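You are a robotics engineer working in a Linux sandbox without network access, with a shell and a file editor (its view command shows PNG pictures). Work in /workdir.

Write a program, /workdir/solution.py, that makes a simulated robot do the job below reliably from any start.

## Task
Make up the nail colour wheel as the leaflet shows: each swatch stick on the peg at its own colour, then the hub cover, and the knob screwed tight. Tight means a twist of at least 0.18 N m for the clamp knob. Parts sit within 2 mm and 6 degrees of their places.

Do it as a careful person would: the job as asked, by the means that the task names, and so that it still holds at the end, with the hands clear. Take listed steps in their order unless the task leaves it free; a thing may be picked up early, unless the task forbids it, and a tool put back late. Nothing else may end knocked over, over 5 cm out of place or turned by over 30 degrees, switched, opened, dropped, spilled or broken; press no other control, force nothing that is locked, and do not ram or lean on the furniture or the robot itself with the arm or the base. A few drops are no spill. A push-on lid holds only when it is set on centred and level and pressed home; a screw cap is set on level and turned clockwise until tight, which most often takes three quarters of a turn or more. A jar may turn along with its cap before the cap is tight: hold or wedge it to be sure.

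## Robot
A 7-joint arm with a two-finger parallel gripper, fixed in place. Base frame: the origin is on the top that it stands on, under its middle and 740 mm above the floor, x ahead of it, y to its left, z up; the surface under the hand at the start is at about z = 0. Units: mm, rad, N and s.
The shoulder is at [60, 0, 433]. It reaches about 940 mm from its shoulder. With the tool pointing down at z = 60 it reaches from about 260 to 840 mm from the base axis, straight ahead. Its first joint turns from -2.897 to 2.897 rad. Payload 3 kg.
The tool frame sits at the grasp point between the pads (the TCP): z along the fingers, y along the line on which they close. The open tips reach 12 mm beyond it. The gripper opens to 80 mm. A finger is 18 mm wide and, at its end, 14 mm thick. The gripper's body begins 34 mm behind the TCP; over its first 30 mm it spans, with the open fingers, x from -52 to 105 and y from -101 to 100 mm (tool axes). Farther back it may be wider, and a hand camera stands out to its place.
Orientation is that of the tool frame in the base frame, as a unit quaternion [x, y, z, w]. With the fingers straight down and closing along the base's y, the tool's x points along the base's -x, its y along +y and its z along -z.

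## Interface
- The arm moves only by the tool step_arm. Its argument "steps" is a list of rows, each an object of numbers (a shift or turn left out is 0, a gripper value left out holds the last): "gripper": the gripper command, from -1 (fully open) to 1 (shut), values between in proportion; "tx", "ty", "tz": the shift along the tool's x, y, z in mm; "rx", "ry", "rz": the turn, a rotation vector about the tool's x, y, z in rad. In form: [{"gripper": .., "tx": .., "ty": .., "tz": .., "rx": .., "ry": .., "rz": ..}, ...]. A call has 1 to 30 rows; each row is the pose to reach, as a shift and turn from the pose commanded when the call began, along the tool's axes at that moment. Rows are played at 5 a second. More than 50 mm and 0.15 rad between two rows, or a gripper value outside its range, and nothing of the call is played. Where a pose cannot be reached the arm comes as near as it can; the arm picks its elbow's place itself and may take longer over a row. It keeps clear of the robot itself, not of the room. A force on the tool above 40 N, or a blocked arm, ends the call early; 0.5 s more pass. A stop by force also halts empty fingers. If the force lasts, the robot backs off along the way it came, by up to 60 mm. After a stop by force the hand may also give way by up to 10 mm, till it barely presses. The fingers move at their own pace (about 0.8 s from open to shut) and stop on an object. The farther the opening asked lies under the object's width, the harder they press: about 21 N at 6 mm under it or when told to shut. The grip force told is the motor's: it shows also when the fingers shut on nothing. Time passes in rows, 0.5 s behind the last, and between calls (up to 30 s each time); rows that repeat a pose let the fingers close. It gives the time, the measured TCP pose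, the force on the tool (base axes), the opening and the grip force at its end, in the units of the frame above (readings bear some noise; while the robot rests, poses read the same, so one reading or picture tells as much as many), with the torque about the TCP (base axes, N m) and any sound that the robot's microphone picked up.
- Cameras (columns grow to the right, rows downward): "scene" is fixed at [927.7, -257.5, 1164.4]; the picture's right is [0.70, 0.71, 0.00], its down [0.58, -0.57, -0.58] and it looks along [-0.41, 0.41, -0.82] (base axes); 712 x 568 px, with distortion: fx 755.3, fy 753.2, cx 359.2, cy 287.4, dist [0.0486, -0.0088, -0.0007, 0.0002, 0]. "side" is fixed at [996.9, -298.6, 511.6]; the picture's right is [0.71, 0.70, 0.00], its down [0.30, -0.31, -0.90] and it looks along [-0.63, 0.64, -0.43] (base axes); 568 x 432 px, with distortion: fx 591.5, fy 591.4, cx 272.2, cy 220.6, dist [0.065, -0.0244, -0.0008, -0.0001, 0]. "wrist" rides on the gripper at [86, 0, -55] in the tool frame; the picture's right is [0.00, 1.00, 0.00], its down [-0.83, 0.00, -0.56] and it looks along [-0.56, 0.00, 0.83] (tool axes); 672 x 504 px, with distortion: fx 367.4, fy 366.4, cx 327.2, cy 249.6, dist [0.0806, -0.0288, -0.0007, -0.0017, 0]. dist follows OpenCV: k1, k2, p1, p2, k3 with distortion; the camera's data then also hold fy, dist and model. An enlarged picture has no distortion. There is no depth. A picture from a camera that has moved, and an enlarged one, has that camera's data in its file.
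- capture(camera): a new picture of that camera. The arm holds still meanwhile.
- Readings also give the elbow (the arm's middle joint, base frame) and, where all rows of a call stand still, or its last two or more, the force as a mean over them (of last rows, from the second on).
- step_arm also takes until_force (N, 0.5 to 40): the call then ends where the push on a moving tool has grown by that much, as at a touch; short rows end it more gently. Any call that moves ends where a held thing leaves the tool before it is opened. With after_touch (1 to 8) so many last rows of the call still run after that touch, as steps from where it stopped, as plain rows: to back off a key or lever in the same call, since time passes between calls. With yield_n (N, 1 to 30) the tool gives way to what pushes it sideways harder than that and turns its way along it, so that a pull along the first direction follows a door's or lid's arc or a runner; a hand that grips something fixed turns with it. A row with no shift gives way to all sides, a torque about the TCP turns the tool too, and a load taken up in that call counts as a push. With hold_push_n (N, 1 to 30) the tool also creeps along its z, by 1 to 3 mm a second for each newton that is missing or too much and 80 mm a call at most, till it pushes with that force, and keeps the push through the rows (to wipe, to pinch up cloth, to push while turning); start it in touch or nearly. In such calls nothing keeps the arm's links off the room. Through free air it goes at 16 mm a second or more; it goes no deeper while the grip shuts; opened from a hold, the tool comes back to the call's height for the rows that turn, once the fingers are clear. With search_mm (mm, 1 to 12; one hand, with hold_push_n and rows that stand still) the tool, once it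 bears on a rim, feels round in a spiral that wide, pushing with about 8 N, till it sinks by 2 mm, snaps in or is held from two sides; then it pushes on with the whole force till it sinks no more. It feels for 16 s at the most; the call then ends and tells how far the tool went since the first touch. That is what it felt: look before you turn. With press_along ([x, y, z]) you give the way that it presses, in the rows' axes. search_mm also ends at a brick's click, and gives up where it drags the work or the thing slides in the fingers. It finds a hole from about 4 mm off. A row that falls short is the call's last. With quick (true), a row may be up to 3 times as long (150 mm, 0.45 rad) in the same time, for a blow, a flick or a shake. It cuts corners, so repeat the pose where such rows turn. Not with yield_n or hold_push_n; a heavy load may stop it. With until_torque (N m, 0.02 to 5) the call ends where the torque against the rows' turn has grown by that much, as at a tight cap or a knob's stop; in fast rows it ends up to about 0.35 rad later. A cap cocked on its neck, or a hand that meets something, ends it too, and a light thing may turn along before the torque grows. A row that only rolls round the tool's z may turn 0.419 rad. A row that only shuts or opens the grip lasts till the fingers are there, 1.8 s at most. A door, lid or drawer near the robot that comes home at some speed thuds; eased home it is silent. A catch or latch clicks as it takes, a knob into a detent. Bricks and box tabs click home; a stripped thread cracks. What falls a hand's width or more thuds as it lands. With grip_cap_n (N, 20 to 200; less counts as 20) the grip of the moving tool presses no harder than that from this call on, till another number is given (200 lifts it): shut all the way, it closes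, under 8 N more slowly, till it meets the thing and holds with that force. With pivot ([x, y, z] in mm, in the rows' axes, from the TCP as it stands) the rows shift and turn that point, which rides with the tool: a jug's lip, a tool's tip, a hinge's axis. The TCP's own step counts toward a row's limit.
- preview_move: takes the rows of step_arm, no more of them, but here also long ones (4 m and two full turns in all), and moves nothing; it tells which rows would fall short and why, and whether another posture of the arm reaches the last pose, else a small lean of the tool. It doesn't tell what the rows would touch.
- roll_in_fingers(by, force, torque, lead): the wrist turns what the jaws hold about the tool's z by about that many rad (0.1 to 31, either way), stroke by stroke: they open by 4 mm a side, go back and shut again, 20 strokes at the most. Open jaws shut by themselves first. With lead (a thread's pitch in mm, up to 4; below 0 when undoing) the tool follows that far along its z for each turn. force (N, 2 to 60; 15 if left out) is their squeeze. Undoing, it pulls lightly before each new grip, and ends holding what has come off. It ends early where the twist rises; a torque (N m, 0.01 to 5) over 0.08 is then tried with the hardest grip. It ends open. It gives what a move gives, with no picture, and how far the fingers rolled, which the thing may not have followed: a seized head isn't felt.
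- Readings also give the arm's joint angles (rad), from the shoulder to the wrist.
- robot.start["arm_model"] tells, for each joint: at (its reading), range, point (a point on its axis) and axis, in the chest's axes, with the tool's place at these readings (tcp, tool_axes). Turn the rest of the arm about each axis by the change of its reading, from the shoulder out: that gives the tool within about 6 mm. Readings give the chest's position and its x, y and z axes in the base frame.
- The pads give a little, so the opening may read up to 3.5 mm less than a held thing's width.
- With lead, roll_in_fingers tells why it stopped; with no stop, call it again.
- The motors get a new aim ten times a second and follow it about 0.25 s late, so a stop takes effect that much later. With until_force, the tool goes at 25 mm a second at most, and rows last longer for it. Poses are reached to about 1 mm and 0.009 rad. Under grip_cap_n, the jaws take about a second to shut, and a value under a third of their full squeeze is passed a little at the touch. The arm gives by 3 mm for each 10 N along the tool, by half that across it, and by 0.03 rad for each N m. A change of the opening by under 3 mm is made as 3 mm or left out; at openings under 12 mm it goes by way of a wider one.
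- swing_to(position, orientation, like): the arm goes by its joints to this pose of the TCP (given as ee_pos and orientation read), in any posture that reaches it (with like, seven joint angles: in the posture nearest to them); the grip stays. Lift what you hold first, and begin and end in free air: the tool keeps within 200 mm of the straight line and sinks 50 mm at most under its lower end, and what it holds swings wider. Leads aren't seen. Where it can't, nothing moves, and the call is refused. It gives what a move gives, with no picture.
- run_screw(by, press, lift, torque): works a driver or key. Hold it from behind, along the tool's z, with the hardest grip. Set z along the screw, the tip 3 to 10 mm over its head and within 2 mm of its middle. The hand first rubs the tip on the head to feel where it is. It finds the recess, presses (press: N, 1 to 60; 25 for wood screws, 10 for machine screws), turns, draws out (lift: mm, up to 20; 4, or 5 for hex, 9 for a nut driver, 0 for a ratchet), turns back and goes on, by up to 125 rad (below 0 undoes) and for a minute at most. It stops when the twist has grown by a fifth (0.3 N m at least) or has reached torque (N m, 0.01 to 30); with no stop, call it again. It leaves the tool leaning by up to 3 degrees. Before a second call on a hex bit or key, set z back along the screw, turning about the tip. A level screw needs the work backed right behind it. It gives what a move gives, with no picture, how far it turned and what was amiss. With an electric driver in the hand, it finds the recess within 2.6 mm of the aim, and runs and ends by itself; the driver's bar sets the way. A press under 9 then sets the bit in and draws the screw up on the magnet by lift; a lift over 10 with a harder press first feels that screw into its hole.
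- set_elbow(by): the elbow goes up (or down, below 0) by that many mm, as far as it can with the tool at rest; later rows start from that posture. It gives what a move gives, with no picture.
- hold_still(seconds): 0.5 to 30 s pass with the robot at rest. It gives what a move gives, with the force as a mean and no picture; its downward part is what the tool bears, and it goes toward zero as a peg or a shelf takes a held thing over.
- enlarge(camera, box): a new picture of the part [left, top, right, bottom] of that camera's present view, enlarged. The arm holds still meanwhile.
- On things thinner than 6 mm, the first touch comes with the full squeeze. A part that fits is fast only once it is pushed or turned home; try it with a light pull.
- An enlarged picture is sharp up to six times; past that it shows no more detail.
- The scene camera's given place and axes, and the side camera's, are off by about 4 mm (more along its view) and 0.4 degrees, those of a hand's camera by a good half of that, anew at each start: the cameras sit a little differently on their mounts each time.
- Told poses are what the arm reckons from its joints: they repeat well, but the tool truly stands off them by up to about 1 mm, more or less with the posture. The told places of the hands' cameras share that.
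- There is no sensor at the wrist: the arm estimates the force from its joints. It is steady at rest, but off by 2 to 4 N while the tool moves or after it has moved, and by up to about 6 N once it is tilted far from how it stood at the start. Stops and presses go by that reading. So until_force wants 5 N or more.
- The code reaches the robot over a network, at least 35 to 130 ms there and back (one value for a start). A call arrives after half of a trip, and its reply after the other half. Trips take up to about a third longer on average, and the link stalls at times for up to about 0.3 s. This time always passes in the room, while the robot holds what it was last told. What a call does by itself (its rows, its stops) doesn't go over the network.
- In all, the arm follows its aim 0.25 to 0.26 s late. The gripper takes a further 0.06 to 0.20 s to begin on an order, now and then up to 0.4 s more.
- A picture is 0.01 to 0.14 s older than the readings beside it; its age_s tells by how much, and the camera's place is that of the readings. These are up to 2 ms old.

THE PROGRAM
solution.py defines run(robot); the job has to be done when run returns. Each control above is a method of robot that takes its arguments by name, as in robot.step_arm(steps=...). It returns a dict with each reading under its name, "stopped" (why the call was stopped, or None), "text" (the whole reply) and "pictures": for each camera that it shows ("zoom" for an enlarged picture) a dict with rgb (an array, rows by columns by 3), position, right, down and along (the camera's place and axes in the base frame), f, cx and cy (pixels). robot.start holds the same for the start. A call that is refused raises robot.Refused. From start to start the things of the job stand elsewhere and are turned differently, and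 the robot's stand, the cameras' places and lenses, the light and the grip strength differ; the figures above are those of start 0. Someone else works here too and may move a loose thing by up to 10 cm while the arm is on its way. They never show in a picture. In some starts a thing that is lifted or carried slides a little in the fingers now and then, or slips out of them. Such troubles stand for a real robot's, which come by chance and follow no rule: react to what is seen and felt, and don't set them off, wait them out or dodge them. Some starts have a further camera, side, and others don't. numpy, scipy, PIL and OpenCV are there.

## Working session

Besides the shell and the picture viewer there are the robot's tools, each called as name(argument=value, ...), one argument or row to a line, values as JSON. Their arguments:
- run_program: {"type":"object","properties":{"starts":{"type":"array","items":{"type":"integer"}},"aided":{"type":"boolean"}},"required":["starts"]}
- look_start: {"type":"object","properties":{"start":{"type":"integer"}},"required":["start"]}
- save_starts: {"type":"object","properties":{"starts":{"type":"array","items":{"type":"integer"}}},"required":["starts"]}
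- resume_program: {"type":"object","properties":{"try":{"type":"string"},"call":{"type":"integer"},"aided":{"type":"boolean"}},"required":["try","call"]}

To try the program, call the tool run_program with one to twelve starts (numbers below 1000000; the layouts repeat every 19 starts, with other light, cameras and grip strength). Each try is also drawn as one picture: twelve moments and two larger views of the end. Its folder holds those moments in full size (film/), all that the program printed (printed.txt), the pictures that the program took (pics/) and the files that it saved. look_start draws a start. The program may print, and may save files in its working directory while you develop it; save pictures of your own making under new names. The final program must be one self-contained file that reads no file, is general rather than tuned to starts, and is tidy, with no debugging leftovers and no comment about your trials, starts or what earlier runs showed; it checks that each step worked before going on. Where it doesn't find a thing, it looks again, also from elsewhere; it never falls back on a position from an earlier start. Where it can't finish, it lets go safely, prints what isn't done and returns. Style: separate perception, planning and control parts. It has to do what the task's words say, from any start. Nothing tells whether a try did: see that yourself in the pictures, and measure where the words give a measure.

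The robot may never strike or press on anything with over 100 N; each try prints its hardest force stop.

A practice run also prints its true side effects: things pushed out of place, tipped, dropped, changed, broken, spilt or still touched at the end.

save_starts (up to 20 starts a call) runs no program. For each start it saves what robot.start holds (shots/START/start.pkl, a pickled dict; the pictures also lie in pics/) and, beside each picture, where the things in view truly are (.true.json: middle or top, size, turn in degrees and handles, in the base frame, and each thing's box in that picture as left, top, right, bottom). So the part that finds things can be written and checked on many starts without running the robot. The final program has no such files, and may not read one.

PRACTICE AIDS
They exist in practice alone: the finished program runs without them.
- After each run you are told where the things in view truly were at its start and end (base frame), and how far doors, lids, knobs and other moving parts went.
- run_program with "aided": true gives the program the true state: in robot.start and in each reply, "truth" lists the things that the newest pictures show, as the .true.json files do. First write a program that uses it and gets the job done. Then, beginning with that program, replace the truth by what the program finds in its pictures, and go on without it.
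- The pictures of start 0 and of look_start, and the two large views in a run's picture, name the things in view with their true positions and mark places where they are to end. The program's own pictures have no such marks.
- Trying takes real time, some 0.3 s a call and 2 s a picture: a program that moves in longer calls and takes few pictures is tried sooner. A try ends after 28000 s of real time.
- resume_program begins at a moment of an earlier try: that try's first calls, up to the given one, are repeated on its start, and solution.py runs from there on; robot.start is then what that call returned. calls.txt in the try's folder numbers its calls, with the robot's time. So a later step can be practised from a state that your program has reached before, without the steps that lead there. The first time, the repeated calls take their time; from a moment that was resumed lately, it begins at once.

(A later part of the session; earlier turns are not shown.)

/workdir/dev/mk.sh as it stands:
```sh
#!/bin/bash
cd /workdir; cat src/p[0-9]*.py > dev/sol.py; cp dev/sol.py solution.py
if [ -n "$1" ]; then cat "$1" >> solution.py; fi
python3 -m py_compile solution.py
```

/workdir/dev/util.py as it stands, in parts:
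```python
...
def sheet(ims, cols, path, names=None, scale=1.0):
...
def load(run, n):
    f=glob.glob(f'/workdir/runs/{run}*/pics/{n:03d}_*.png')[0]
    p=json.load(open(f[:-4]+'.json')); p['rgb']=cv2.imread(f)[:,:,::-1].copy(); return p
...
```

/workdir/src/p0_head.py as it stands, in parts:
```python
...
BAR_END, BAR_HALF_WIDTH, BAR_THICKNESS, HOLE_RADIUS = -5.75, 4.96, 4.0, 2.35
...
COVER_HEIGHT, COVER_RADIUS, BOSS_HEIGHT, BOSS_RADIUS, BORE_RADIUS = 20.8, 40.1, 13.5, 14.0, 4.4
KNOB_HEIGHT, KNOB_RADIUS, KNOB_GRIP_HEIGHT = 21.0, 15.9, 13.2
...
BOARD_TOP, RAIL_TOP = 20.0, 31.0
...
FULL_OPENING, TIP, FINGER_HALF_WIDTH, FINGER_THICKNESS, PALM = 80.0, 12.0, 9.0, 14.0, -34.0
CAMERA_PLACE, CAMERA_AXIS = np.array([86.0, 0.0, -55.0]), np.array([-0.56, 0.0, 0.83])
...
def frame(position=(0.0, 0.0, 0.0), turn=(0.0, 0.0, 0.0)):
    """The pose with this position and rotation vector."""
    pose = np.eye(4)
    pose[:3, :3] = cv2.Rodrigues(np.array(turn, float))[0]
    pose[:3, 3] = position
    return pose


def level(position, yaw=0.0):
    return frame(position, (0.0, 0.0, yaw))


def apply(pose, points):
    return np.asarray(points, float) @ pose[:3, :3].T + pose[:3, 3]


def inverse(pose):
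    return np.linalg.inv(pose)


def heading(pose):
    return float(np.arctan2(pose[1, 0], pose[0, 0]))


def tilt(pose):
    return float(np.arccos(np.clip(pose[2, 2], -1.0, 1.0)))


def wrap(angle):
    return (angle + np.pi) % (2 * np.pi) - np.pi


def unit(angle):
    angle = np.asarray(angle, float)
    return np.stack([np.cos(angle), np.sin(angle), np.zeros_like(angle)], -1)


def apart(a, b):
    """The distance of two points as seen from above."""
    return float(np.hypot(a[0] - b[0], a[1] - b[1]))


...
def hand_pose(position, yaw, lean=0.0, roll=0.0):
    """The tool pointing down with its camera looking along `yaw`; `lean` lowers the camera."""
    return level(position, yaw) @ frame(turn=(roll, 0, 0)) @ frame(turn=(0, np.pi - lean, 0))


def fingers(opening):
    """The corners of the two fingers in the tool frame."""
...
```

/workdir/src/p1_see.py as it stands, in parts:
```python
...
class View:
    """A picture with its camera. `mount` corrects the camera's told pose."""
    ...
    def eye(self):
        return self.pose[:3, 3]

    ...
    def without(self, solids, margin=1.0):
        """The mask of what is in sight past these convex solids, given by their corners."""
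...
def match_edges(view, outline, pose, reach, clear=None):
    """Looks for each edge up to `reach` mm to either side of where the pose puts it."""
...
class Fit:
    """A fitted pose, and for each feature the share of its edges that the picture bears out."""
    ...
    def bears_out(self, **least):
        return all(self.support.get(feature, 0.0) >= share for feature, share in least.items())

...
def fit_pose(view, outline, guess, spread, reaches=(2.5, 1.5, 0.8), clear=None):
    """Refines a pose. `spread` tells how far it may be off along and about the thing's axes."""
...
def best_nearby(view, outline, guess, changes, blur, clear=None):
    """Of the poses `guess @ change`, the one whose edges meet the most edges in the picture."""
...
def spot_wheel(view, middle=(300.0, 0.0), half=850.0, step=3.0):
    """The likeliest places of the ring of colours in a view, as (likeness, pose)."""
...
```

View /workdir/dev/a.png

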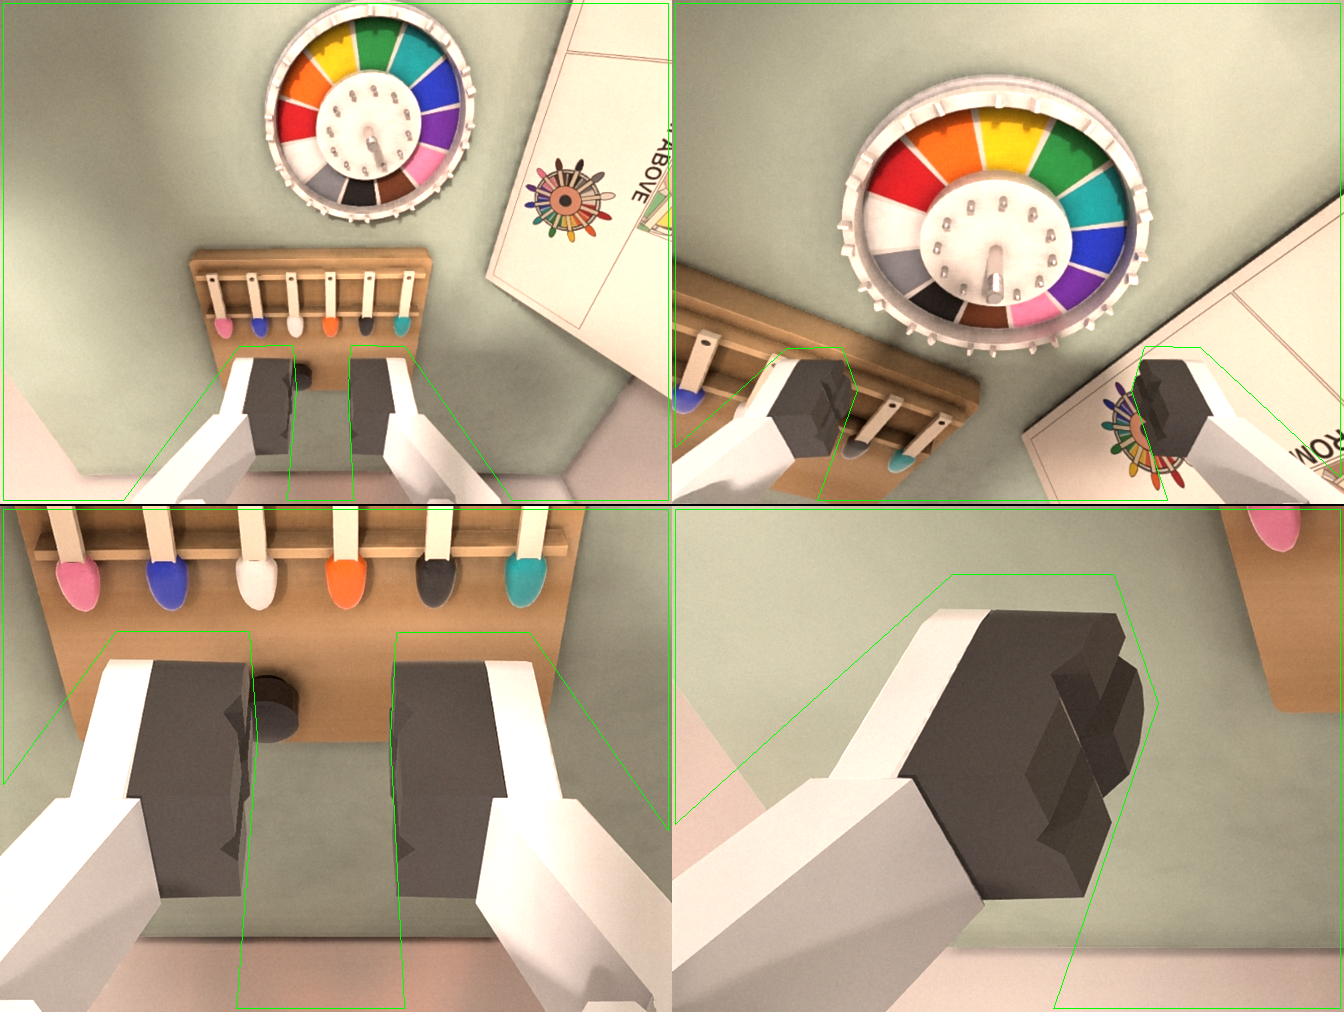

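```bash
cd /workdir && cat >> src/p1_see.py <<'E'


def nearby(shift, turn=0.0, steps=4):
    """Level changes of pose on a grid of shifts and turns up to the given sizes."""
    shifts = np.linspace(-shift, shift, 2 * steps + 1)
    turns = np.linspace(-turn, turn, 5) if turn else [0.0]
    return [level((x, y, 0.0), yaw) for x, y, yaw in product(shifts, shifts, turns)]


def fit_wheel_afar(view, guess):
    """The wheel's fit in a view that shows all of it, from a rough guess."""
    spots = spot_wheel(view, guess[:2, 3], 150.0, 2.0)
    if not spots or spots[0][0] < 0.6:
        return Fit(guess, {})
    guess = best_nearby(view, wheel_edges, spots[0][1], nearby(5.0, 0.1), 1.0)
    return fit_pose(view, wheel_edges, guess, (4, 4, 3, 0.008, 0.008, 0.05), (3.0, 2.0, 1.2, 0.8))


def calibrate(views, fits):
    """The hand camera's mount and the wheel's pose, from fits of the wheel seen from several sides."""
    matches = [match_edges(view, wheel_edges, fit.pose, 0.8) for view, fit in zip(views, fits)]
    start = level(fits[0].pose[:3, 3] * [1, 1, 0], heading(fits[0].pose))
    spread = np.array([3, 3, 3, 0.005, 0.005, 0.005, 10, 10, 0.2, 0.002, 0.002, 0.05])

    def poses(values):
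        change = values * spread
        return frame(change[:3], change[3:6]), start @ frame(change[6:9], change[9:])

    def errors(values):
        mount, wheel = poses(values)
        for view in views:
            view.pose = view.told @ mount
        return np.concatenate([values] + [match.errors(view, wheel)[match.found] / 0.5
                                          for view, match in zip(views, matches)])

    return poses(least_squares(errors, np.zeros(len(spread)), loss="soft_l1").x)


@dataclass(frozen=True)
class Shape:
    """What is needed to find one kind of loose part."""
    outline: callable
    heights: tuple
    yaws: tuple
    middle: tuple
    least: tuple

    def borne_out(self, fit):
        return fit.bears_out(**dict(self.least))


STICK = Shape(stick_edges, tuple(z + BAR_THICKNESS for z in (RAIL_TOP, BOARD_TOP, 0.0)),
              tuple(np.arange(72) * np.pi / 36), (38.0, 0.0, 0.0), (("side", 0.6), ("nail", 0.5)))
COVER = Shape(cover_edges, (BOARD_TOP + COVER_HEIGHT, COVER_HEIGHT), (0.0,), (0.0, 0.0, 0.0),
              (("disc", 0.5), ("bore", 0.3)))
KNOB = Shape(knob_edges, (BOARD_TOP + KNOB_HEIGHT, KNOB_HEIGHT), (0.0,), (0.0, 0.0, 0.0),
             (("top", 0.6), ("skirt", 0.4)))


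E
cat > src/p3_control.py <<'E'
# ======================================================================================
# Control
# ======================================================================================

class Trouble(Exception):
    """A step did not work."""


class Arm:
    """Moves the tool through poses, and takes pictures with the hand's camera."""

    ROWS_PER_CALL = 20

    def __init__(self, robot):
        self.robot = robot
        self.reading = robot.start
        self.mount = np.eye(4)

    @property
    def pose(self):
        return frame(self.reading["ee_pos"], Rotation.from_quat(self.reading["orientation"]).as_rotvec())

    @property
    def opening(self):
        return self.reading["width"]

    def rows(self, poses, opening=None):
        back = inverse(self.pose)
        rows = []
        for pose in poses:
            change = back @ pose
            values = [*change[:3, 3], *Rotation.from_matrix(change[:3, :3]).as_rotvec()]
            rows.append(dict(zip(("tx", "ty", "tz", "rx", "ry", "rz"), map(float, values))))
            if opening is not None:
                rows[-1]["gripper"] = 1 - 2 * float(opening) / FULL_OPENING
        return rows

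    def path(self, goals, stride):
        return interpolate(self.pose, self.reading["joint angles"][6], goals, stride)

    def reaches(self, *goals):
        poses = self.path(goals, 60.0)
        poses = [poses[i] for i in np.unique(np.linspace(0, len(poses) - 1, 30).round().astype(int))]
        try:
            return "every row is in reach" in self.robot.preview_move(steps=self.rows(poses))["text"]
        except self.robot.Refused:
            return False

    def move(self, *goals, opening=None, stride=40.0, **guards):
        """Goes through the poses in straight lines. Tells whether the tool came to the last."""
        poses = self.path(goals, stride)
        for first in range(0, len(poses), self.ROWS_PER_CALL):
            part = poses[first:first + self.ROWS_PER_CALL]
            self.reading = self.robot.step_arm(steps=self.rows(part + part[-1:], opening), **guards)
            if self.reading["stopped"] or not close(self.pose, part[-1], 2.5, 0.03):
                return False
        return True

    def go(self, *goals, **options):
        if not self.move(*goals, **options):
            raise Trouble("the arm did not get there: " + (self.reading["stopped"] or "out of reach"))

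    def grip(self, opening):
        self.reading = self.robot.step_arm(steps=self.rows([self.pose] * 2, opening))

    def look(self):
        """A picture of the hand's camera, with the fingers masked out."""
        view = View(self.robot.capture(camera="wrist")["pictures"]["wrist"], self.mount)
        view.clear = view.without([apply(self.pose, finger) for finger in fingers(self.opening)], 0.3)
        return view


E
cat > src/p2_plan.py <<'E'
# ======================================================================================
# Planning
# ======================================================================================

SHOULDER = np.array([60.0, 0.0, 433.0])
WRIST_MIDDLE = -0.785
SURVEY_HEIGHT = 300.0


def close(a, b, distance, angle):
    change = inverse(a) @ b
    return (np.linalg.norm(change[:3, 3]) <= distance
            and Rotation.from_matrix(change[:3, :3]).magnitude() <= angle)


def azimuth(position):
    return float(np.arctan2(position[1] - SHOULDER[1], position[0] - SHOULDER[0]))


def hand_yaw(pose):
    """The heading in which the hand's camera looks."""
    return heading(pose @ frame(turn=(0, np.pi, 0)))


def interpolate(start, wrist, goals, stride):
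    """Rows along straight lines. A large turn goes the way that keeps the last joint in its range."""
    poses = []
    for goal in goals:
        turn = wrap(hand_yaw(goal) - hand_yaw(start))
        wrist += wrap(azimuth(goal[:3, 3]) - azimuth(start[:3, 3])) - turn
        if abs(turn) > 0.3:
            turn, wrist = turn + wrist - WRIST_MIDDLE - wrap(wrist - WRIST_MIDDLE), WRIST_MIDDLE + wrap(wrist - WRIST_MIDDLE)
        shift = goal[:3, 3] - start[:3, 3]
        rest = Rotation.from_matrix((inverse(start) @ level((0, 0, 0), -turn) @ goal)[:3, :3]).as_rotvec()
        count = int(max(np.linalg.norm(shift) / stride, (abs(turn) + np.linalg.norm(rest)) / 0.135)) + 1
        for share in np.arange(1, count + 1) / count:
            pose = level((0, 0, 0), share * turn) @ start @ frame(turn=share * rest)
            pose[:3, 3] = start[:3, 3] + share * shift
            poses.append(pose)
        start = goal
    return poses


def raised(pose, by):
    return frame((0, 0, by)) @ pose


def at_height(pose, z):
    return raised(pose, z - pose[2, 3])


def looking_at(target, yaw, distance, lean=0.0):
    """The tool pose from which the camera has the target in the middle of its picture."""
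    turned = hand_pose((0, 0, 0), yaw, lean)
    return frame(target - apply(turned, CAMERA_PLACE + distance * CAMERA_AXIS)) @ turned


def within_reach(pose, least=320.0, most=720.0):
    """The pose, shifted along its radius so that the wrist has room."""
    wrist = apply(pose, (0, 0, -210.0))
    radius = apart(wrist, SHOULDER)
    return frame((np.clip(radius, least, most) - radius) * unit(azimuth(wrist))) @ pose


def sweep(position, count):
    """Evenly spread yaws, in an order that the last joint can follow at this position."""
    return azimuth(position) - WRIST_MIDDLE + (np.arange(count) - (count - 1) / 2) * 2 * np.pi / count


E
cat > dev/x_survey.py <<'E'

def run(robot):
    import pickle, time
    arm = Arm(robot)
    spots = sorted((s for name, p in robot.start["pictures"].items() if name == 'scene' for s in spot_wheel(View(p))), key=lambda s: -s[0])
    wheel = spots[0][1]
    centre = wheel[:3, 3]
    arm.go(at_height(arm.pose, max(SURVEY_HEIGHT, arm.pose[2, 3])))
    arm.go(frame(np.r_[centre[:2], SURVEY_HEIGHT] - arm.pose[:3, 3]) @ arm.pose)
    out = dict(ring=[], wheel=[], truth=None)
    for yaw in sweep(centre, 8):
        pose = within_reach(hand_pose(centre + [0, 0, SURVEY_HEIGHT] + 30 * unit(yaw), yaw, 0.2))
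        ok = arm.reaches(pose)
        print('ring', round(yaw, 2), ok)
        if ok:
            arm.go(pose)
            pic = robot.capture(camera='wrist')
            out['ring'].append((pic['pictures']['wrist'], arm.pose, arm.opening, pic.get('truth')))
            print(arm.reading['joint angles'], arm.reading['elbow'])
    views, fits = [], []
    for yaw in sweep(centre, 4)[::-1]:
        pose = looking_at(centre + [0, 0, 15] + 10 * unit(yaw), yaw, 190)
        ok = arm.reaches(pose)
        print('wheel', round(yaw, 2), ok)
        if ok:
            arm.go(pose)
            view = arm.look()
            fit = fit_wheel_afar(view, wheel)
            print(fit.pose[:3, 3].round(2), round(np.degrees(heading(fit.pose)), 2), round(tilt(fit.pose), 4), fit.support, arm.reading['joint angles'], arm.reading['elbow'])
            views.append(view); fits.append(fit); wheel = fit.pose; centre = wheel[:3, 3] * [1, 1, 0]
    mount, wheel = calibrate(views, fits)
    print('mount', mount[:3, 3].round(2), Rotation.from_matrix(mount[:3, :3]).as_rotvec().round(4), 'wheel', wheel[:3, 3].round(2), np.degrees(heading(wheel)), tilt(wheel))
    for view in views:
        fit = fit_pose(view, wheel_edges, wheel, (2, 2, 2, 0.008, 0.008, 0.02), (1.2, 0.8))
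        d = inverse(wheel) @ fit.pose
        print((fit.pose[:3, 3] - wheel[:3, 3]).round(2), Rotation.from_matrix(d[:3, :3]).as_rotvec().round(4), fit.support)
    out['mount'] = mount; out['wheel'] = wheel
    pickle.dump(out, open('out.pkl', 'wb'))
E
dev/mk.sh dev/x_survey.py
```

```text
(no output)
```

run_program(
  starts=[0,1,5,6,9,18],
  aided=true,
)

```text
start 0: the program ran to its end; ended at 38 s after 38 calls; force stops 0; side effects: none; picture: runs/007_start0/film.png
truly, at the start (base frame, mm): colour wheel base middle [462.0, 318.0, 30.0], turned 85.0 degrees; swatch stick middle [200.0, 221.0, 34.0], turned -173.0 degrees; swatch stick middle [638.0, 305.0, 34.0], turned 3.0 degrees; swatch stick middle [185.0, 334.0, 34.0], turned -173.0 degrees; swatch stick middle [204.0, 184.0, 34.0], turned -173.0 degrees; swatch stick middle [634.0, 381.0, 34.0], turned 3.0 degrees; swatch stick middle [642.0, 229.0, 34.0], turned 3.0 degrees; swatch stick middle [190.0, 297.0, 34.0], turned -173.0 degrees; swatch stick middle [644.0, 191.0, 34.0], turned 3.0 degrees; swatch stick middle [180.0, 372.0, 34.0], turned -173.0 degrees; swatch stick middle [636.0, 343.0, 34.0], turned 3.0 degrees; swatch stick middle [195.0, 259.0, 34.0], turned -173.0 degrees; swatch stick middle [640.0, 267.0, 34.0], turned 3.0 degrees; hub cover middle [78.0, 263.0, 31.0], turned -173.0 degrees; clamp knob middle [755.0, 272.0, 31.0], turned -177.0 degrees; colour wheel parts board middle [140.0, 271.0, 16.0], turned 7.0 degrees
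truly, at the end (base frame, mm): colour wheel base middle [462.0, 318.0, 30.0], turned 85.0 degrees; swatch stick middle [200.0, 221.0, 34.0], turned -173.0 degrees; swatch stick middle [638.0, 305.0, 34.0], turned 3.0 degrees; swatch stick middle [185.0, 334.0, 34.0], turned -173.0 degrees; swatch stick middle [204.0, 184.0, 34.0], turned -173.0 degrees; swatch stick middle [634.0, 381.0, 34.0], turned 3.0 degrees; swatch stick middle [642.0, 229.0, 34.0], turned 3.0 degrees; swatch stick middle [190.0, 297.0, 34.0], turned -173.0 degrees; swatch stick middle [644.0, 191.0, 34.0], turned 3.0 degrees; swatch stick middle [180.0, 372.0, 34.0], turned -173.0 degrees; swatch stick middle [636.0, 343.0, 34.0], turned 3.0 degrees; swatch stick middle [195.0, 259.0, 34.0], turned -173.0 degrees; swatch stick middle [640.0, 267.0, 34.0], turned 3.0 degrees; hub cover middle [78.0, 263.0, 31.0], turned -173.0 degrees; clamp knob middle [755.0, 272.0, 31.0], turned -177.0 degrees; colour wheel leaflet middle [371.0, 566.0, 133.0], turned 3.0 degrees
ring -1.29 True
[1.138, 0.136, -0.478, 2.272, -0.164, 0.834, 2.068] [142.9, 89.0, 736.0]
ring -0.51 True
[1.059, 0.131, -0.407, 2.314, -0.222, 0.637, 1.335] [145.1, 85.1, 736.9]
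ring 0.28 True
[0.946, 0.136, -0.284, 2.334, -0.084, 0.494, 0.461] [150.1, 85.0, 735.0]
ring 1.06 True
[0.806, 0.131, -0.117, 2.339, 0.187, 0.485, -0.529] [152.0, 82.0, 735.9]
ring 1.85 True
[0.705, 0.122, -0.014, 2.306, 0.304, 0.66, -1.391] [152.1, 76.9, 736.9]
ring 2.63 True
[0.642, 0.119, 0.038, 2.272, 0.239, 0.838, -2.124] [154.0, 73.9, 736.9]
ring 3.42 True
[0.703, 0.124, -0.033, 2.246, 0.106, 0.96, -2.815] [154.0, 76.0, 736.2]
ring 4.21 True
[0.663, 0.124, 0.009, 2.241, -0.098, 0.969, -3.477] [155.0, 74.9, 736.1]
wheel 3.81 True
[463.16 318.84  -3.65] 174.35 0.0035 {'divider': 0.9438775510204082, 'hub': 0.9861111111111112, 'rim': 0.7978723404255319} [0.696, 0.56, -0.021, 2.236, 0.031, 0.342, -3.161] [244.1, 151.0, 657.2]
wheel 2.24 True
[462.73 319.02  -3.59] 174.44 0.0015 {'divider': 0.9086294416243654, 'hub': 1.0, 'rim': 0.8888888888888888} [1.011, 0.555, -0.298, 2.285, 0.48, 0.354, -1.943] [205.1, 185.1, 660.0]
wheel 0.67 True
[462.58 319.8   -3.12] 174.36 0.003 {'divider': 0.9040404040404041, 'hub': 1.0, 'rim': 0.8333333333333334} [1.349, 0.634, -0.572, 2.281, 0.826, 0.442, -0.576] [157.0, 227.1, 647.1]
wheel -0.9 True
[462.89 320.04  -3.37] 174.36 0.0048 {'divider': 0.9035532994923858, 'hub': 1.0, 'rim': 0.8666666666666667} [1.585, 0.778, -0.796, 2.213, 1.07, 0.614, 0.876] [115.0, 264.2, 616.9]
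mount [ 0.77  1.44 -2.78] [-0.0029 -0.0072  0.0119] wheel [ 4.6291e+02  3.1946e+02 -3.0000e-02] 173.58684176305843 0.000996623013048963
[-0.23 -0.27 -0.2 ] [-0.     -0.0005 -0.0005] {'divider': 0.9438775510204082, 'hub': 0.9861111111111112, 'rim': 0.7978723404255319}
[ 0.07 -0.08 -0.18] [-0.0005 -0.0018  0.001 ] {'divider': 0.9086294416243654, 'hub': 1.0, 'rim': 0.8901098901098901}
[0.03 0.11 0.3 ] [ 0.0011  0.0003 -0.0003] {'divider': 0.9040404040404041, 'hub': 1.0, 'rim': 0.8333333333333334}
[-0.26  0.2   0.05] [-0.0007 -0.0021 -0.0004] {'divider': 0.9035532994923858, 'hub': 1.0, 'rim': 0.8777777777777778}

start 1: the program ran to its end; ended at 41 s after 38 calls; force stops 0; side effects: none; picture: runs/007_start1/film.png
truly, at the start (base frame, mm): colour wheel base middle [326.0, -100.0, 30.0], turned -67.0 degrees; swatch stick middle [418.0, 106.0, 34.0], turned 67.0 degrees; swatch stick middle [180.0, -254.0, 34.0], turned -141.0 degrees; swatch stick middle [523.0, 62.0, 34.0], turned 67.0 degrees; swatch stick middle [383.0, 121.0, 34.0], turned 67.0 degrees; swatch stick middle [228.0, -313.0, 34.0], turned -141.0 degrees; swatch stick middle [132.0, -195.0, 34.0], turned -141.0 degrees; swatch stick middle [488.0, 77.0, 34.0], turned 67.0 degrees; swatch stick middle [108.0, -166.0, 34.0], turned -141.0 degrees; swatch stick middle [558.0, 48.0, 34.0], turned 67.0 degrees; swatch stick middle [204.0, -283.0, 34.0], turned -141.0 degrees; swatch stick middle [453.0, 92.0, 34.0], turned 67.0 degrees; swatch stick middle [156.0, -225.0, 34.0], turned -141.0 degrees; hub cover middle [515.0, 191.0, 31.0], turned 67.0 degrees; clamp knob middle [67.0, -297.0, 31.0], turned 39.0 degrees; colour wheel parts board middle [491.0, 133.0, 16.0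], turned -113.0 degrees
truly, at the end (base frame, mm): colour wheel base middle [326.0, -100.0, 30.0], turned -67.0 degrees; swatch stick middle [418.0, 106.0, 34.0], turned 67.0 degrees; swatch stick middle [180.0, -254.0, 34.0], turned -141.0 degrees; swatch stick middle [523.0, 62.0, 34.0], turned 67.0 degrees; swatch stick middle [383.0, 121.0, 34.0], turned 67.0 degrees; swatch stick middle [228.0, -313.0, 34.0], turned -141.0 degrees; swatch stick middle [132.0, -195.0, 34.0], turned -141.0 degrees; swatch stick middle [488.0, 77.0, 34.0], turned 67.0 degrees; swatch stick middle [108.0, -166.0, 34.0], turned -141.0 degrees; swatch stick middle [558.0, 48.0, 34.0], turned 67.0 degrees; swatch stick middle [204.0, -283.0, 34.0], turned -141.0 degrees; swatch stick middle [453.0, 92.0, 34.0], turned 67.0 degrees; swatch stick middle [156.0, -225.0, 34.0], turned -141.0 degrees; hub cover middle [515.0, 191.0, 31.0], turned 67.0 degrees; clamp knob middle [67.0, -297.0, 31.0], turned 39.0 degrees; colour wheel leaflet middle [456.0, -328.0, 133.0], turned -128.0 degrees
ring -2.32 True
[-0.494, -0.504, 0.138, 2.934, -0.169, 0.791, 2.073] [-5.9, 49.0, 749.1]
ring -1.54 True
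[-0.393, -0.461, 0.0, 2.941, -0.328, 0.604, 1.408] [-2.0, 24.9, 753.1]
ring -0.75 True
[-0.206, -0.424, -0.229, 2.941, -0.367, 0.449, 0.648] [1.1, -7.0, 754.0]
ring 0.03 True
[0.08, -0.461, -0.534, 2.943, -0.321, 0.443, -0.178] [-13.0, -48.0, 748.0]
ring 0.82 True
[0.302, -0.593, -0.792, 2.939, -0.394, 0.609, -0.911] [-46.0, -93.9, 727.0]
ring 1.6 True
[0.435, -0.74, -0.939, 2.913, -0.515, 0.876, -1.576] [-73.0, -135.0, 699.0]
ring 2.39 True
[0.527, -0.848, -1.014, 2.883, -0.668, 1.117, -2.215] [-85.1, -164.8, 675.0]
ring 3.17 True
[0.607, -0.93, -1.061, 2.861, -0.855, 1.272, -2.861] [-87.0, -190.1, 654.0]
wheel 2.78 True
[ 3.2674e+02 -1.0078e+02 -1.3000e-01] 22.99 0.0055 {'divider': 0.9030612244897959, 'hub': 1.0, 'rim': 0.8791208791208791} [-0.36, 0.271, -0.033, 2.971, -0.112, -0.094, -3.063] [212.8, -60.1, 716.0]
wheel 1.21 True
[ 3.2668e+02 -1.0098e+02 -3.0000e-02] 23.03 0.0064 {'divider': 0.9390862944162437, 'hub': 1.0, 'rim': 0.8333333333333334} [-0.478, 0.278, 0.202, 2.981, 0.452, -0.124, -1.944] [213.0, -61.1, 715.2]
wheel -0.36 True
[ 3.2621e+02 -1.0069e+02  1.0000e-02] 23.05 0.0041 {'divider': 0.9195979899497487, 'hub': 1.0, 'rim': 0.8222222222222222} [-0.515, 0.316, 0.412, 2.913, 1.115, -0.143, -0.873] [224.0, -55.1, 710.0]
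wheel -1.93 True
[ 3.2645e+02 -1.0105e+02  1.6000e-01] 23.0 0.0029 {'divider': 0.9035532994923858, 'hub': 1.0, 'rim': 0.8555555555555555} [-0.108, 0.312, 0.089, 2.833, 1.408, -0.03, 0.499] [235.0, -11.8, 707.8]
mount [ 0.45 -0.45  0.  ] [-0.0026 -0.0028  0.0103] wheel [ 3.2654e+02 -1.0089e+02 -3.0000e-02] 22.441141382539875 0.0012014662592674326
[ 0.1   0.05 -0.1 ] [ 0.0004 -0.0017 -0.0005] {'divider': 0.9030612244897959, 'hub': 1.0, 'rim': 0.8791208791208791}
[0.1  0.01 0.  ] [-0.001   0.0022  0.0002] {'divider': 0.9390862944162437, 'hub': 1.0, 'rim': 0.8333333333333334}
[-0.21  0.26  0.03] [ 0.001  -0.0004  0.0006] {'divider': 0.9195979899497487, 'hub': 1.0, 'rim': 0.8222222222222222}
[-0.05 -0.25  0.18] [-0.0004  0.0005 -0.0003] {'divider': 0.9035532994923858, 'hub': 1.0, 'rim': 0.8555555555555555}

start 5: the program ran to its end; ended at 37 s after 38 calls; force stops 0; side effects: none; picture: runs/007_start5/film.png
truly, at the start (base frame, mm): colour wheel base middle [208.0, 517.0, 30.0], turned -126.0 degrees; swatch stick middle [163.0, 308.0, 34.0], turned -135.0 degrees; swatch stick middle [387.0, 638.0, 34.0], turned 40.0 degrees; swatch stick middle [82.0, 388.0, 34.0], turned -135.0 degrees; swatch stick middle [190.0, 281.0, 34.0], turned -135.0 degrees; swatch stick middle [338.0, 696.0, 34.0], turned 40.0 degrees; swatch stick middle [436.0, 579.0, 34.0], turned 40.0 degrees; swatch stick middle [109.0, 361.0, 34.0], turned -135.0 degrees; swatch stick middle [460.0, 550.0, 34.0], turned 40.0 degrees; swatch stick middle [55.0, 415.0, 34.0], turned -135.0 degrees; swatch stick middle [362.0, 667.0, 34.0], turned 40.0 degrees; swatch stick middle [136.0, 335.0, 34.0], turned -135.0 degrees; swatch stick middle [411.0, 609.0, 34.0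], turned 40.0 degrees; hub cover middle [41.0, 266.0, 31.0], turned -135.0 degrees; clamp knob middle [500.0, 682.0, 31.0], turned -140.0 degrees; colour wheel parts board middle [85.0, 310.0, 16.0], turned 45.0 degrees
truly, at the end (base frame, mm): colour wheel base middle [208.0, 517.0, 30.0], turned -126.0 degrees; swatch stick middle [163.0, 308.0, 34.0], turned -135.0 degrees; swatch stick middle [387.0, 638.0, 34.0], turned 40.0 degrees; swatch stick middle [82.0, 388.0, 34.0], turned -135.0 degrees; swatch stick middle [190.0, 281.0, 34.0], turned -135.0 degrees; swatch stick middle [338.0, 696.0, 34.0], turned 40.0 degrees; swatch stick middle [436.0, 579.0, 34.0], turned 40.0 degrees; swatch stick middle [109.0, 361.0, 34.0], turned -135.0 degrees; swatch stick middle [460.0, 550.0, 34.0], turned 40.0 degrees; swatch stick middle [55.0, 415.0, 34.0], turned -135.0 degrees; swatch stick middle [362.0, 667.0, 34.0], turned 40.0 degrees; swatch stick middle [136.0, 335.0, 34.0], turned -135.0 degrees; swatch stick middle [411.0, 609.0, 34.0], turned 40.0 degrees; hub cover middle [41.0, 266.0, 31.0], turned -135.0 degrees; clamp knob middle [500.0, 682.0, 31.0], turned -140.0 degrees; colour wheel leaflet middle [1.0, 643.0, 133.0], turned 37.0 degrees
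ring -0.67 True
[1.693, 0.161, -0.41, 2.236, -0.168, 0.84, 2.075] [77.1, 128.0, 733.0]
ring 0.12 True
[1.597, 0.159, -0.323, 2.272, -0.222, 0.648, 1.333] [83.0, 128.0, 732.9]
ring 0.9 True
[1.464, 0.161, -0.182, 2.295, -0.094, 0.508, 0.464] [89.0, 128.0, 731.9]
ring 1.69 True
[1.37, 0.159, -0.061, 2.297, 0.176, 0.503, -0.52] [90.6, 128.0, 732.2]
ring 2.47 True
[1.244, 0.154, 0.068, 2.264, 0.286, 0.668, -1.381] [96.0, 125.1, 733.0]
ring 3.26 True
[1.162, 0.15, 0.141, 2.234, 0.22, 0.845, -2.11] [100.0, 121.9, 733.0]
ring 4.04 True
[1.196, 0.15, 0.098, 2.208, 0.077, 0.969, -2.798] [99.8, 123.1, 733.0]
ring 4.83 True
[1.147, 0.155, 0.154, 2.203, -0.127, 0.976, -3.445] [102.1, 122.9, 732.9]
wheel 4.44 True
[205.77 514.9   -3.68] -36.26 0.0037 {'divider': 0.9086294416243654, 'hub': 1.0, 'rim': 0.8555555555555555} [1.215, 0.578, 0.07, 2.192, -0.098, 0.377, -3.07] [139.0, 227.9, 652.9]
wheel 2.86 True
[205.88 519.63  -3.84] -36.32 0.0039 {'divider': 0.8724489795918368, 'hub': 0.9864864864864865, 'rim': 0.9} [1.543, 0.579, -0.227, 2.22, 0.361, 0.375, -1.855] [85.0, 239.9, 654.0]
wheel 1.29 True
[210.53 519.46  -3.9 ] -36.34 0.003 {'divider': 0.9132653061224489, 'hub': 0.9864864864864865, 'rim': 0.8791208791208791} [1.878, 0.646, -0.504, 2.204, 0.719, 0.457, -0.492] [23.1, 248.1, 642.0]
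wheel -0.28 True
[210.41 514.31  -4.15] -36.24 0.0043 {'divider': 0.8984771573604061, 'hub': 0.9594594594594594, 'rim': 0.8241758241758241} [2.126, 0.792, -0.747, 2.133, 0.991, 0.616, 0.93] [-32.9, 257.1, 612.0]
mount [ 1.53 -0.75 -4.87] [-0.003   0.0016 -0.0023] wheel [ 2.0809e+02  5.1707e+02 -2.0000e-02] -36.14133935296312 0.0017781487968461438
[0.2  0.06 0.21] [ 0.001  -0.0011  0.0006] {'divider': 0.9086294416243654, 'hub': 1.0, 'rim': 0.8555555555555555}
[0.04 0.04 0.04] [ 0.0013 -0.0023 -0.0004] {'divider': 0.8724489795918368, 'hub': 0.9864864864864865, 'rim': 0.9}
[-0.09  0.2   0.01] [ 0.0005 -0.0023 -0.0007] {'divider': 0.9132653061224489, 'hub': 0.9864864864864865, 'rim': 0.8791208791208791}
[ 0.1  -0.25 -0.25] [ 0.001  -0.0001  0.0011] {'divider': 0.8984771573604061, 'hub': 0.9594594594594594, 'rim': 0.8461538461538461}

start 6: the program ran to its end; ended at 37 s after 38 calls; force stops 0; side effects: none; picture: runs/007_start6/film.png
truly, at the start (base frame, mm): colour wheel base middle [415.0, 280.0, 30.0], turned 11.0 degrees; swatch stick middle [190.0, 207.0, 34.0], turned 170.0 degrees; swatch stick middle [661.0, 312.0, 34.0], turned -12.0 degrees; swatch stick middle [210.0, 319.0, 34.0], turned 170.0 degrees; swatch stick middle [184.0, 170.0, 34.0], turned 170.0 degrees; swatch stick middle [677.0, 387.0, 34.0], turned -12.0 degrees; swatch stick middle [644.0, 238.0, 34.0], turned -12.0 degrees; swatch stick middle [203.0, 282.0, 34.0], turned 170.0 degrees; swatch stick middle [636.0, 201.0, 34.0], turned -12.0 degrees; swatch stick middle [216.0, 357.0, 34.0], turned 170.0 degrees; swatch stick middle [669.0, 349.0, 34.0], turned -12.0 degrees; swatch stick middle [197.0, 244.0, 34.0], turned 170.0 degrees; swatch stick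 middle [653.0, 275.0, 34.0], turned -12.0 degrees; hub cover middle [87.0, 283.0, 31.0], turned 170.0 degrees; clamp knob middle [765.0, 250.0, 31.0], turned 168.0 degrees
truly, at the end (base frame, mm): colour wheel base middle [415.0, 280.0, 30.0], turned 11.0 degrees; swatch stick middle [190.0, 207.0, 34.0], turned 170.0 degrees; swatch stick middle [661.0, 312.0, 34.0], turned -12.0 degrees; swatch stick middle [210.0, 319.0, 34.0], turned 170.0 degrees; swatch stick middle [184.0, 170.0, 34.0], turned 170.0 degrees; swatch stick middle [677.0, 387.0, 34.0], turned -12.0 degrees; swatch stick middle [644.0, 238.0, 34.0], turned -12.0 degrees; swatch stick middle [203.0, 282.0, 34.0], turned 170.0 degrees; swatch stick middle [636.0, 201.0, 34.0], turned -12.0 degrees; swatch stick middle [216.0, 357.0, 34.0], turned 170.0 degrees; swatch stick middle [669.0, 349.0, 34.0], turned -12.0 degrees; swatch stick middle [197.0, 244.0, 34.0], turned 170.0 degrees; swatch stick middle [653.0, 275.0, 34.0], turned -12.0 degrees; hub cover middle [87.0, 283.0, 31.0], turned 170.0 degrees; clamp knob middle [765.0, 250.0, 31.0], turned 168.0 degrees; colour wheel parts board middle [148.0, 272.0, 16.0], turned -10.0 degrees
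ring -1.27 True
[-0.805, -0.621, 1.506, 2.47, 0.576, 0.887, 1.529] [-5.0, 185.9, 693.0]
ring -0.49 True
[-0.771, -0.407, 1.492, 2.522, 0.377, 0.616, 0.906] [32.1, 141.9, 725.9]
ring 0.3 True
[-0.646, -0.15, 1.354, 2.557, 0.169, 0.433, 0.278] [85.0, 82.1, 747.9]
ring 1.09 True
[-0.375, -0.07, 1.103, 2.545, 0.298, 0.461, -0.614] [101.0, 63.1, 751.2]
ring 1.87 True
[-0.243, -0.08, 0.972, 2.52, 0.428, 0.621, -1.482] [97.0, 61.0, 752.0]
ring 2.66 True
[-0.185, -0.077, 0.888, 2.485, 0.339, 0.817, -2.201] [99.1, 58.1, 752.1]
ring 3.44 True
[-0.143, -0.073, 0.838, 2.466, 0.168, 0.916, -2.869] [100.1, 56.0, 752.0]
ring 4.23 True
[-0.105, -0.073, 0.798, 2.471, -0.037, 0.902, -3.51] [100.0, 55.1, 751.9]
wheel 3.83 True
[418.09 280.     2.55] 100.71 0.0039 {'divider': 0.9072164948453608, 'hub': 0.972972972972973, 'rim': 0.8279569892473119} [0.119, 0.529, 0.456, 2.407, -0.73, 0.337, -2.611] [278.2, 63.0, 668.0]
wheel 2.26 True
[415.04 277.89   2.88] 100.76 0.0058 {'divider': 0.9387755102040817, 'hub': 1.0, 'rim': 0.8681318681318682} [0.394, 0.45, 0.178, 2.487, -0.36, 0.225, -1.358] [249.0, 93.7, 682.0]
wheel 0.69 True
[412.3  280.71   2.69] 100.76 0.0076 {'divider': 0.9137055837563451, 'hub': 1.0, 'rim': 0.8901098901098901} [0.771, 0.422, -0.072, 2.543, 0.182, 0.182, -0.161] [211.1, 139.1, 687.1]
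wheel -0.88 True
[415.47 283.14   2.59] 100.71 0.0073 {'divider': 0.8984771573604061, 'hub': 1.0, 'rim': 0.8586956521739131} [1.175, 0.48, -0.36, 2.475, 0.656, 0.269, 1.091] [169.8, 186.0, 678.0]
mount [-0.89 -0.94  3.2 ] [-0.0052 -0.0058  0.0033] wheel [415.19 280.47   0.  ] 100.38898999351356 0.0018701231172784376
[ 0.09 -0.19 -0.11] [ 0.0008 -0.0003 -0.0004] {'divider': 0.9072164948453608, 'hub': 0.972972972972973, 'rim': 0.8279569892473119}
[0.14 0.16 0.2 ] [-0.0009  0.0012  0.0005] {'divider': 0.9387755102040817, 'hub': 1.0, 'rim': 0.8681318681318682}
[-0.18 -0.06  0.01] [0.0005 0.0003 0.0006] {'divider': 0.9137055837563451, 'hub': 1.0, 'rim': 0.8901098901098901}
[-0.01 -0.06 -0.07] [ 0.001   0.     -0.0004] {'divider': 0.9030612244897959, 'hub': 1.0, 'rim': 0.8478260869565217}

start 9: the program ran to its end; ended at 34 s after 38 calls; force stops 0; side effects: none; picture: runs/007_start9/film.png
truly, at the start (base frame, mm): colour wheel base middle [197.0, 436.0, 30.0], turned -138.0 degrees; swatch stick middle [93.0, 282.0, 34.0], turned -142.0 degrees; swatch stick middle [326.0, 598.0, 34.0], turned 54.0 degrees; swatch stick middle [23.0, 372.0, 34.0], turned -142.0 degrees; swatch stick middle [117.0, 252.0, 34.0], turned -142.0 degrees; swatch stick middle [264.0, 643.0, 34.0], turned 54.0 degrees; swatch stick middle [387.0, 553.0, 34.0], turned 54.0 degrees; swatch stick middle [47.0, 342.0, 34.0], turned -142.0 degrees; swatch stick middle [418.0, 531.0, 34.0], turned 54.0 degrees; swatch stick middle [0.0, 402.0, 34.0], turned -142.0 degrees; swatch stick middle [295.0, 620.0, 34.0], turned 54.0 degrees; swatch stick middle [70.0, 312.0, 34.0], turned -142.0 degrees; swatch stick middle [356.0, 576.0, 34.0], turned 54.0 degrees;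 hub cover middle [-33.0, 256.0, 31.0], turned -142.0 degrees; clamp knob middle [425.0, 668.0, 31.0], turned -126.0 degrees; colour wheel parts board middle [372.0, 630.0, 16.0], turned 54.0 degrees
truly, at the end (base frame, mm): colour wheel base middle [253.0, 377.0, 30.0], turned -137.0 degrees; swatch stick middle [93.0, 282.0, 34.0], turned -142.0 degrees; swatch stick middle [326.0, 598.0, 34.0], turned 54.0 degrees; swatch stick middle [23.0, 372.0, 34.0], turned -142.0 degrees; swatch stick middle [117.0, 252.0, 34.0], turned -142.0 degrees; swatch stick middle [264.0, 643.0, 34.0], turned 54.0 degrees; swatch stick middle [387.0, 553.0, 34.0], turned 54.0 degrees; swatch stick middle [47.0, 342.0, 34.0], turned -142.0 degrees; swatch stick middle [418.0, 531.0, 34.0], turned 54.0 degrees; swatch stick middle [0.0, 402.0, 34.0], turned -142.0 degrees; swatch stick middle [295.0, 620.0, 34.0], turned 54.0 degrees; swatch stick middle [70.0, 312.0, 34.0], turned -142.0 degrees; swatch stick middle [356.0, 576.0, 34.0], turned 54.0 degrees; hub cover middle [-33.0, 256.0, 31.0], turned -142.0 degrees; clamp knob middle [425.0, 668.0, 31.0], turned -126.0 degrees; colour wheel parts board middle [16.0, 294.0, 16.0], turned 38.0 degrees
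ring -0.68 True
[0.534, -0.11, 0.747, 2.531, -0.166, 0.77, 2.072] [54.0, 60.9, 753.9]
ring 0.11 True
[0.578, -0.089, 0.688, 2.559, -0.222, 0.585, 1.337] [61.0, 63.0, 753.0]
ring 0.9 True
[0.67, -0.075, 0.607, 2.59, -0.073, 0.429, 0.449] [64.9, 64.1, 753.0]
ring 1.68 True
[0.794, -0.066, 0.525, 2.581, 0.243, 0.44, -0.565] [66.0, 65.0, 753.1]
ring 2.47 True
[0.859, -0.08, 0.463, 2.555, 0.384, 0.607, -1.456] [62.9, 59.9, 753.8]
ring 3.25 True
[0.88, -0.086, 0.424, 2.524, 0.312, 0.798, -2.18] [64.3, 59.1, 754.0]
ring 4.04 True
[0.89, -0.084, 0.401, 2.499, 0.136, 0.909, -2.847] [65.9, 58.2, 754.2]
ring 4.82 True
[0.899, -0.079, 0.387, 2.496, -0.056, 0.913, -3.501] [66.8, 59.2, 753.9]
wheel 4.43 True
[209.15 421.7   -2.69] -48.24 0.0013 {'divider': 0.6954314720812182, 'hub': 1.0, 'rim': 0.8494623655913979} [1.054, 0.454, 0.171, 2.473, -0.342, 0.232, -2.887] [152.1, 191.1, 681.1]
wheel 2.86 True
[209.15 421.7   -2.69] -48.24 0.0013 {} [1.295, 0.431, -0.059, 2.522, 0.143, 0.192, -1.756] [121.0, 197.8, 686.1]
wheel 1.29 True
[252.23 378.86  -2.73] -46.71 0.003 {'divider': 0.9105263157894737, 'hub': 1.0, 'rim': 0.7352941176470589} [1.681, 0.454, -0.326, 2.522, 0.648, 0.229, -0.538] [62.9, 209.9, 683.0]
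wheel -0.28 True
[254.48 377.36  -2.7 ] -46.63 0.002 {'divider': 0.6275510204081632, 'hub': 0.9054054054054054, 'rim': 0.8} [1.902, 0.52, -0.593, 2.515, 1.0, 0.339, 0.682] [33.1, 220.2, 673.1]
mount [-42.48  -5.89 -12.98] [-0.0899  0.3694 -0.5119] wheel [ 2.4755e+02  4.1294e+02 -6.0000e-02] -11.584247405743689 0.16336621566394263
[ 0.06 -0.42  0.21] [-0.0006  0.0092  0.0055] {'divider': 0.09659090909090909, 'hub': 0.14705882352941177, 'rim': 0.1568627450980392}
[0.28 0.24 0.33] [-0.0038  0.0023 -0.0009] {'divider': 0.03278688524590164, 'hub': 0.1506849315068493, 'rim': 0.09333333333333334}
[-0.48 -0.74  0.57] [ 0.0039  0.0036 -0.004 ] {'divider': 0.30845771144278605, 'hub': 0.22077922077922077, 'rim': 0.14285714285714285}
[-0.07 -0.21  0.9 ] [0.0039 0.0073 0.0042] {'divider': 0.14, 'hub': 0.09333333333333334, 'rim': 0.4}

start 18: the program ran to its end; ended at 36 s after 38 calls; force stops 0; side effects: none; picture: runs/007_start18/film.png
truly, at the start (base frame, mm): colour wheel base middle [490.0, 224.0, 30.0], turned 78.0 degrees; swatch stick middle [265.0, 162.0, 34.0], turned 161.0 degrees; swatch stick middle [725.0, 265.0, 34.0], turned -18.0 degrees; swatch stick middle [301.0, 270.0, 34.0], turned 161.0 degrees; swatch stick middle [253.0, 126.0, 34.0], turned 161.0 degrees; swatch stick middle [748.0, 337.0, 34.0], turned -18.0 degrees; swatch stick middle [701.0, 193.0, 34.0], turned -18.0 degrees; swatch stick middle [289.0, 234.0, 34.0], turned 161.0 degrees; swatch stick middle [689.0, 156.0, 34.0], turned -18.0 degrees; swatch stick middle [313.0, 306.0, 34.0], turned 161.0 degrees; swatch stick middle [736.0, 301.0, 34.0], turned -18.0 degrees; swatch stick middle [277.0, 198.0, 34.0], turned 161.0 degrees; swatch stick middle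 [713.0, 229.0, 34.0], turned -18.0 degrees; hub cover middle [174.0, 253.0, 31.0], turned 161.0 degrees; clamp knob middle [822.0, 192.0, 31.0], turned 162.0 degrees; colour wheel parts board middle [769.0, 230.0, 16.0], turned -18.0 degrees
truly, at the end (base frame, mm): colour wheel base middle [464.0, 272.0, 30.0], turned 78.0 degrees; swatch stick middle [265.0, 162.0, 34.0], turned 161.0 degrees; swatch stick middle [725.0, 265.0, 34.0], turned -18.0 degrees; swatch stick middle [301.0, 270.0, 34.0], turned 161.0 degrees; swatch stick middle [253.0, 126.0, 34.0], turned 161.0 degrees; swatch stick middle [748.0, 337.0, 34.0], turned -18.0 degrees; swatch stick middle [701.0, 193.0, 34.0], turned -18.0 degrees; swatch stick middle [289.0, 234.0, 34.0], turned 161.0 degrees; swatch stick middle [689.0, 156.0, 34.0], turned -18.0 degrees; swatch stick middle [313.0, 306.0, 34.0], turned 161.0 degrees; swatch stick middle [736.0, 301.0, 34.0], turned -18.0 degrees; swatch stick middle [277.0, 198.0, 34.0], turned 161.0 degrees; swatch stick middle [713.0, 229.0, 34.0], turned -18.0 degrees; hub cover middle [174.0, 253.0, 31.0], turned 161.0 degrees; clamp knob middle [822.0, 192.0, 31.0], turned 162.0 degrees; colour wheel leaflet middle [349.0, 504.0, 133.0], turned 0.0 degrees
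ring -1.48 True
[-1.108, -0.562, 1.583, 2.41, 0.501, 0.867, 1.585] [58.1, 188.1, 699.9]
ring -0.7 True
[-1.126, -0.354, 1.616, 2.456, 0.288, 0.62, 0.974] [86.0, 137.1, 728.1]
ring 0.09 True
[-1.253, -0.112, 1.738, 2.489, 0.068, 0.449, 0.351] [122.0, 72.1, 746.1]
ring 0.87 True
[-1.419, -0.058, 1.925, 2.482, 0.284, 0.468, -0.6] [128.9, 57.9, 746.9]
ring 1.66 True
[-1.424, -0.021, 1.932, 2.459, 0.354, 0.621, -1.435] [130.9, 46.8, 748.1]
ring 2.44 True
[-1.393, -0.017, 1.883, 2.423, 0.278, 0.813, -2.154] [132.0, 43.9, 749.0]
ring 3.23 True
[-1.354, 0.0, 1.838, 2.407, 0.093, 0.913, -2.806] [132.9, 38.2, 748.9]
ring 4.01 True
[-1.326, -0.012, 1.803, 2.402, -0.079, 0.923, -3.489] [132.1, 41.9, 749.1]
wheel 3.62 True
[487.48 237.46   1.38] 168.34 0.0022 {'divider': 0.73, 'hub': 0.868421052631579, 'rim': 0.8255813953488372} [-2.107, -0.562, 2.691, 2.344, 0.71, 0.365, -3.646] [209.0, 180.0, 661.1]
wheel 2.05 True
[467.72 269.57   1.13] 168.09 0.0028 {'divider': 0.6373626373626373, 'hub': 0.9428571428571428, 'rim': 0.77} [-1.824, -0.675, 2.436, 2.307, 1.002, 0.503, -2.26] [174.0, 225.1, 640.0]
wheel 0.48 True
[461.74 267.73   1.16] 167.97 0.0067 {'divider': 0.7727272727272727, 'hub': 1.0, 'rim': 0.8522727272727273} [-1.527, -0.791, 2.257, 2.316, 1.206, 0.632, -0.702] [112.1, 264.0, 618.0]
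wheel -1.09 True
[460.37 273.67   1.26] 167.95 0.0072 {'divider': 0.7171717171717171, 'hub': 1.0, 'rim': 0.8636363636363636} [-1.395, -0.925, 2.145, 2.288, 1.321, 0.759, 0.855] [79.0, 287.0, 587.0]
mount [-83.48  25.7   14.57] [ 0.0209  0.4468 -0.6663] wheel [ 4.6826e+02  2.4968e+02 -1.1000e-01] -145.89371584488694 0.0009938377410317273
[1.35 0.5  1.94] [-0.0124  0.0188  0.0031] {'divider': 0.685, 'hub': 0.7236842105263158, 'rim': 0.8255813953488372}
[-0.82  0.39  1.24] [ 0.0184  0.0064 -0.0005] {'divider': 0.7282608695652174, 'hub': 0.8873239436619719, 'rim': 0.5}
[ 0.41 -0.64  0.8 ] [ 0.0051 -0.0054  0.0006] {'divider': 0.14646464646464646, 'hub': 0.15789473684210525, 'rim': 0.3058823529411765}
[ 0.02  0.14 -0.3 ] [-0.0002 -0.0081 -0.0031] {'divider': 0.13297872340425532, 'hub': 0.07042253521126761, 'rim': 0.1134020618556701}
```

```bash
cd /workdir && python3 -c "
import sys; sys.path.insert(0,'dev')
import pickle, util, numpy as np
o=pickle.load(open('runs/007_start1/out.pkl','rb'))
o2=pickle.load(open('runs/007_start18/out.pkl','rb'))
util.sheet([r[0]['rgb'] for r in o['ring']]+[r[0]['rgb'] for r in o2['ring']][::2],3,'dev/a.png',scale=0.75)
print(o['ring'][0][3][:2])
"
```

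```text
[{'name': 'colour wheel base', 'centre': [326.0, -100.0, 30.0], 'size': [166.0, 166.0, 60.0], 'yaw': -67.0, 'tilt': 0, 'foot_top_z': [0.0, 60.0]}, {'name': 'swatch stick', 'centre': [418.0, 106.0, 34.0], 'size': [89.0, 18.0, 7.0], 'yaw': 67.0, 'tilt': 0, 'foot_top_z': [31.0, 38.0]}]
```

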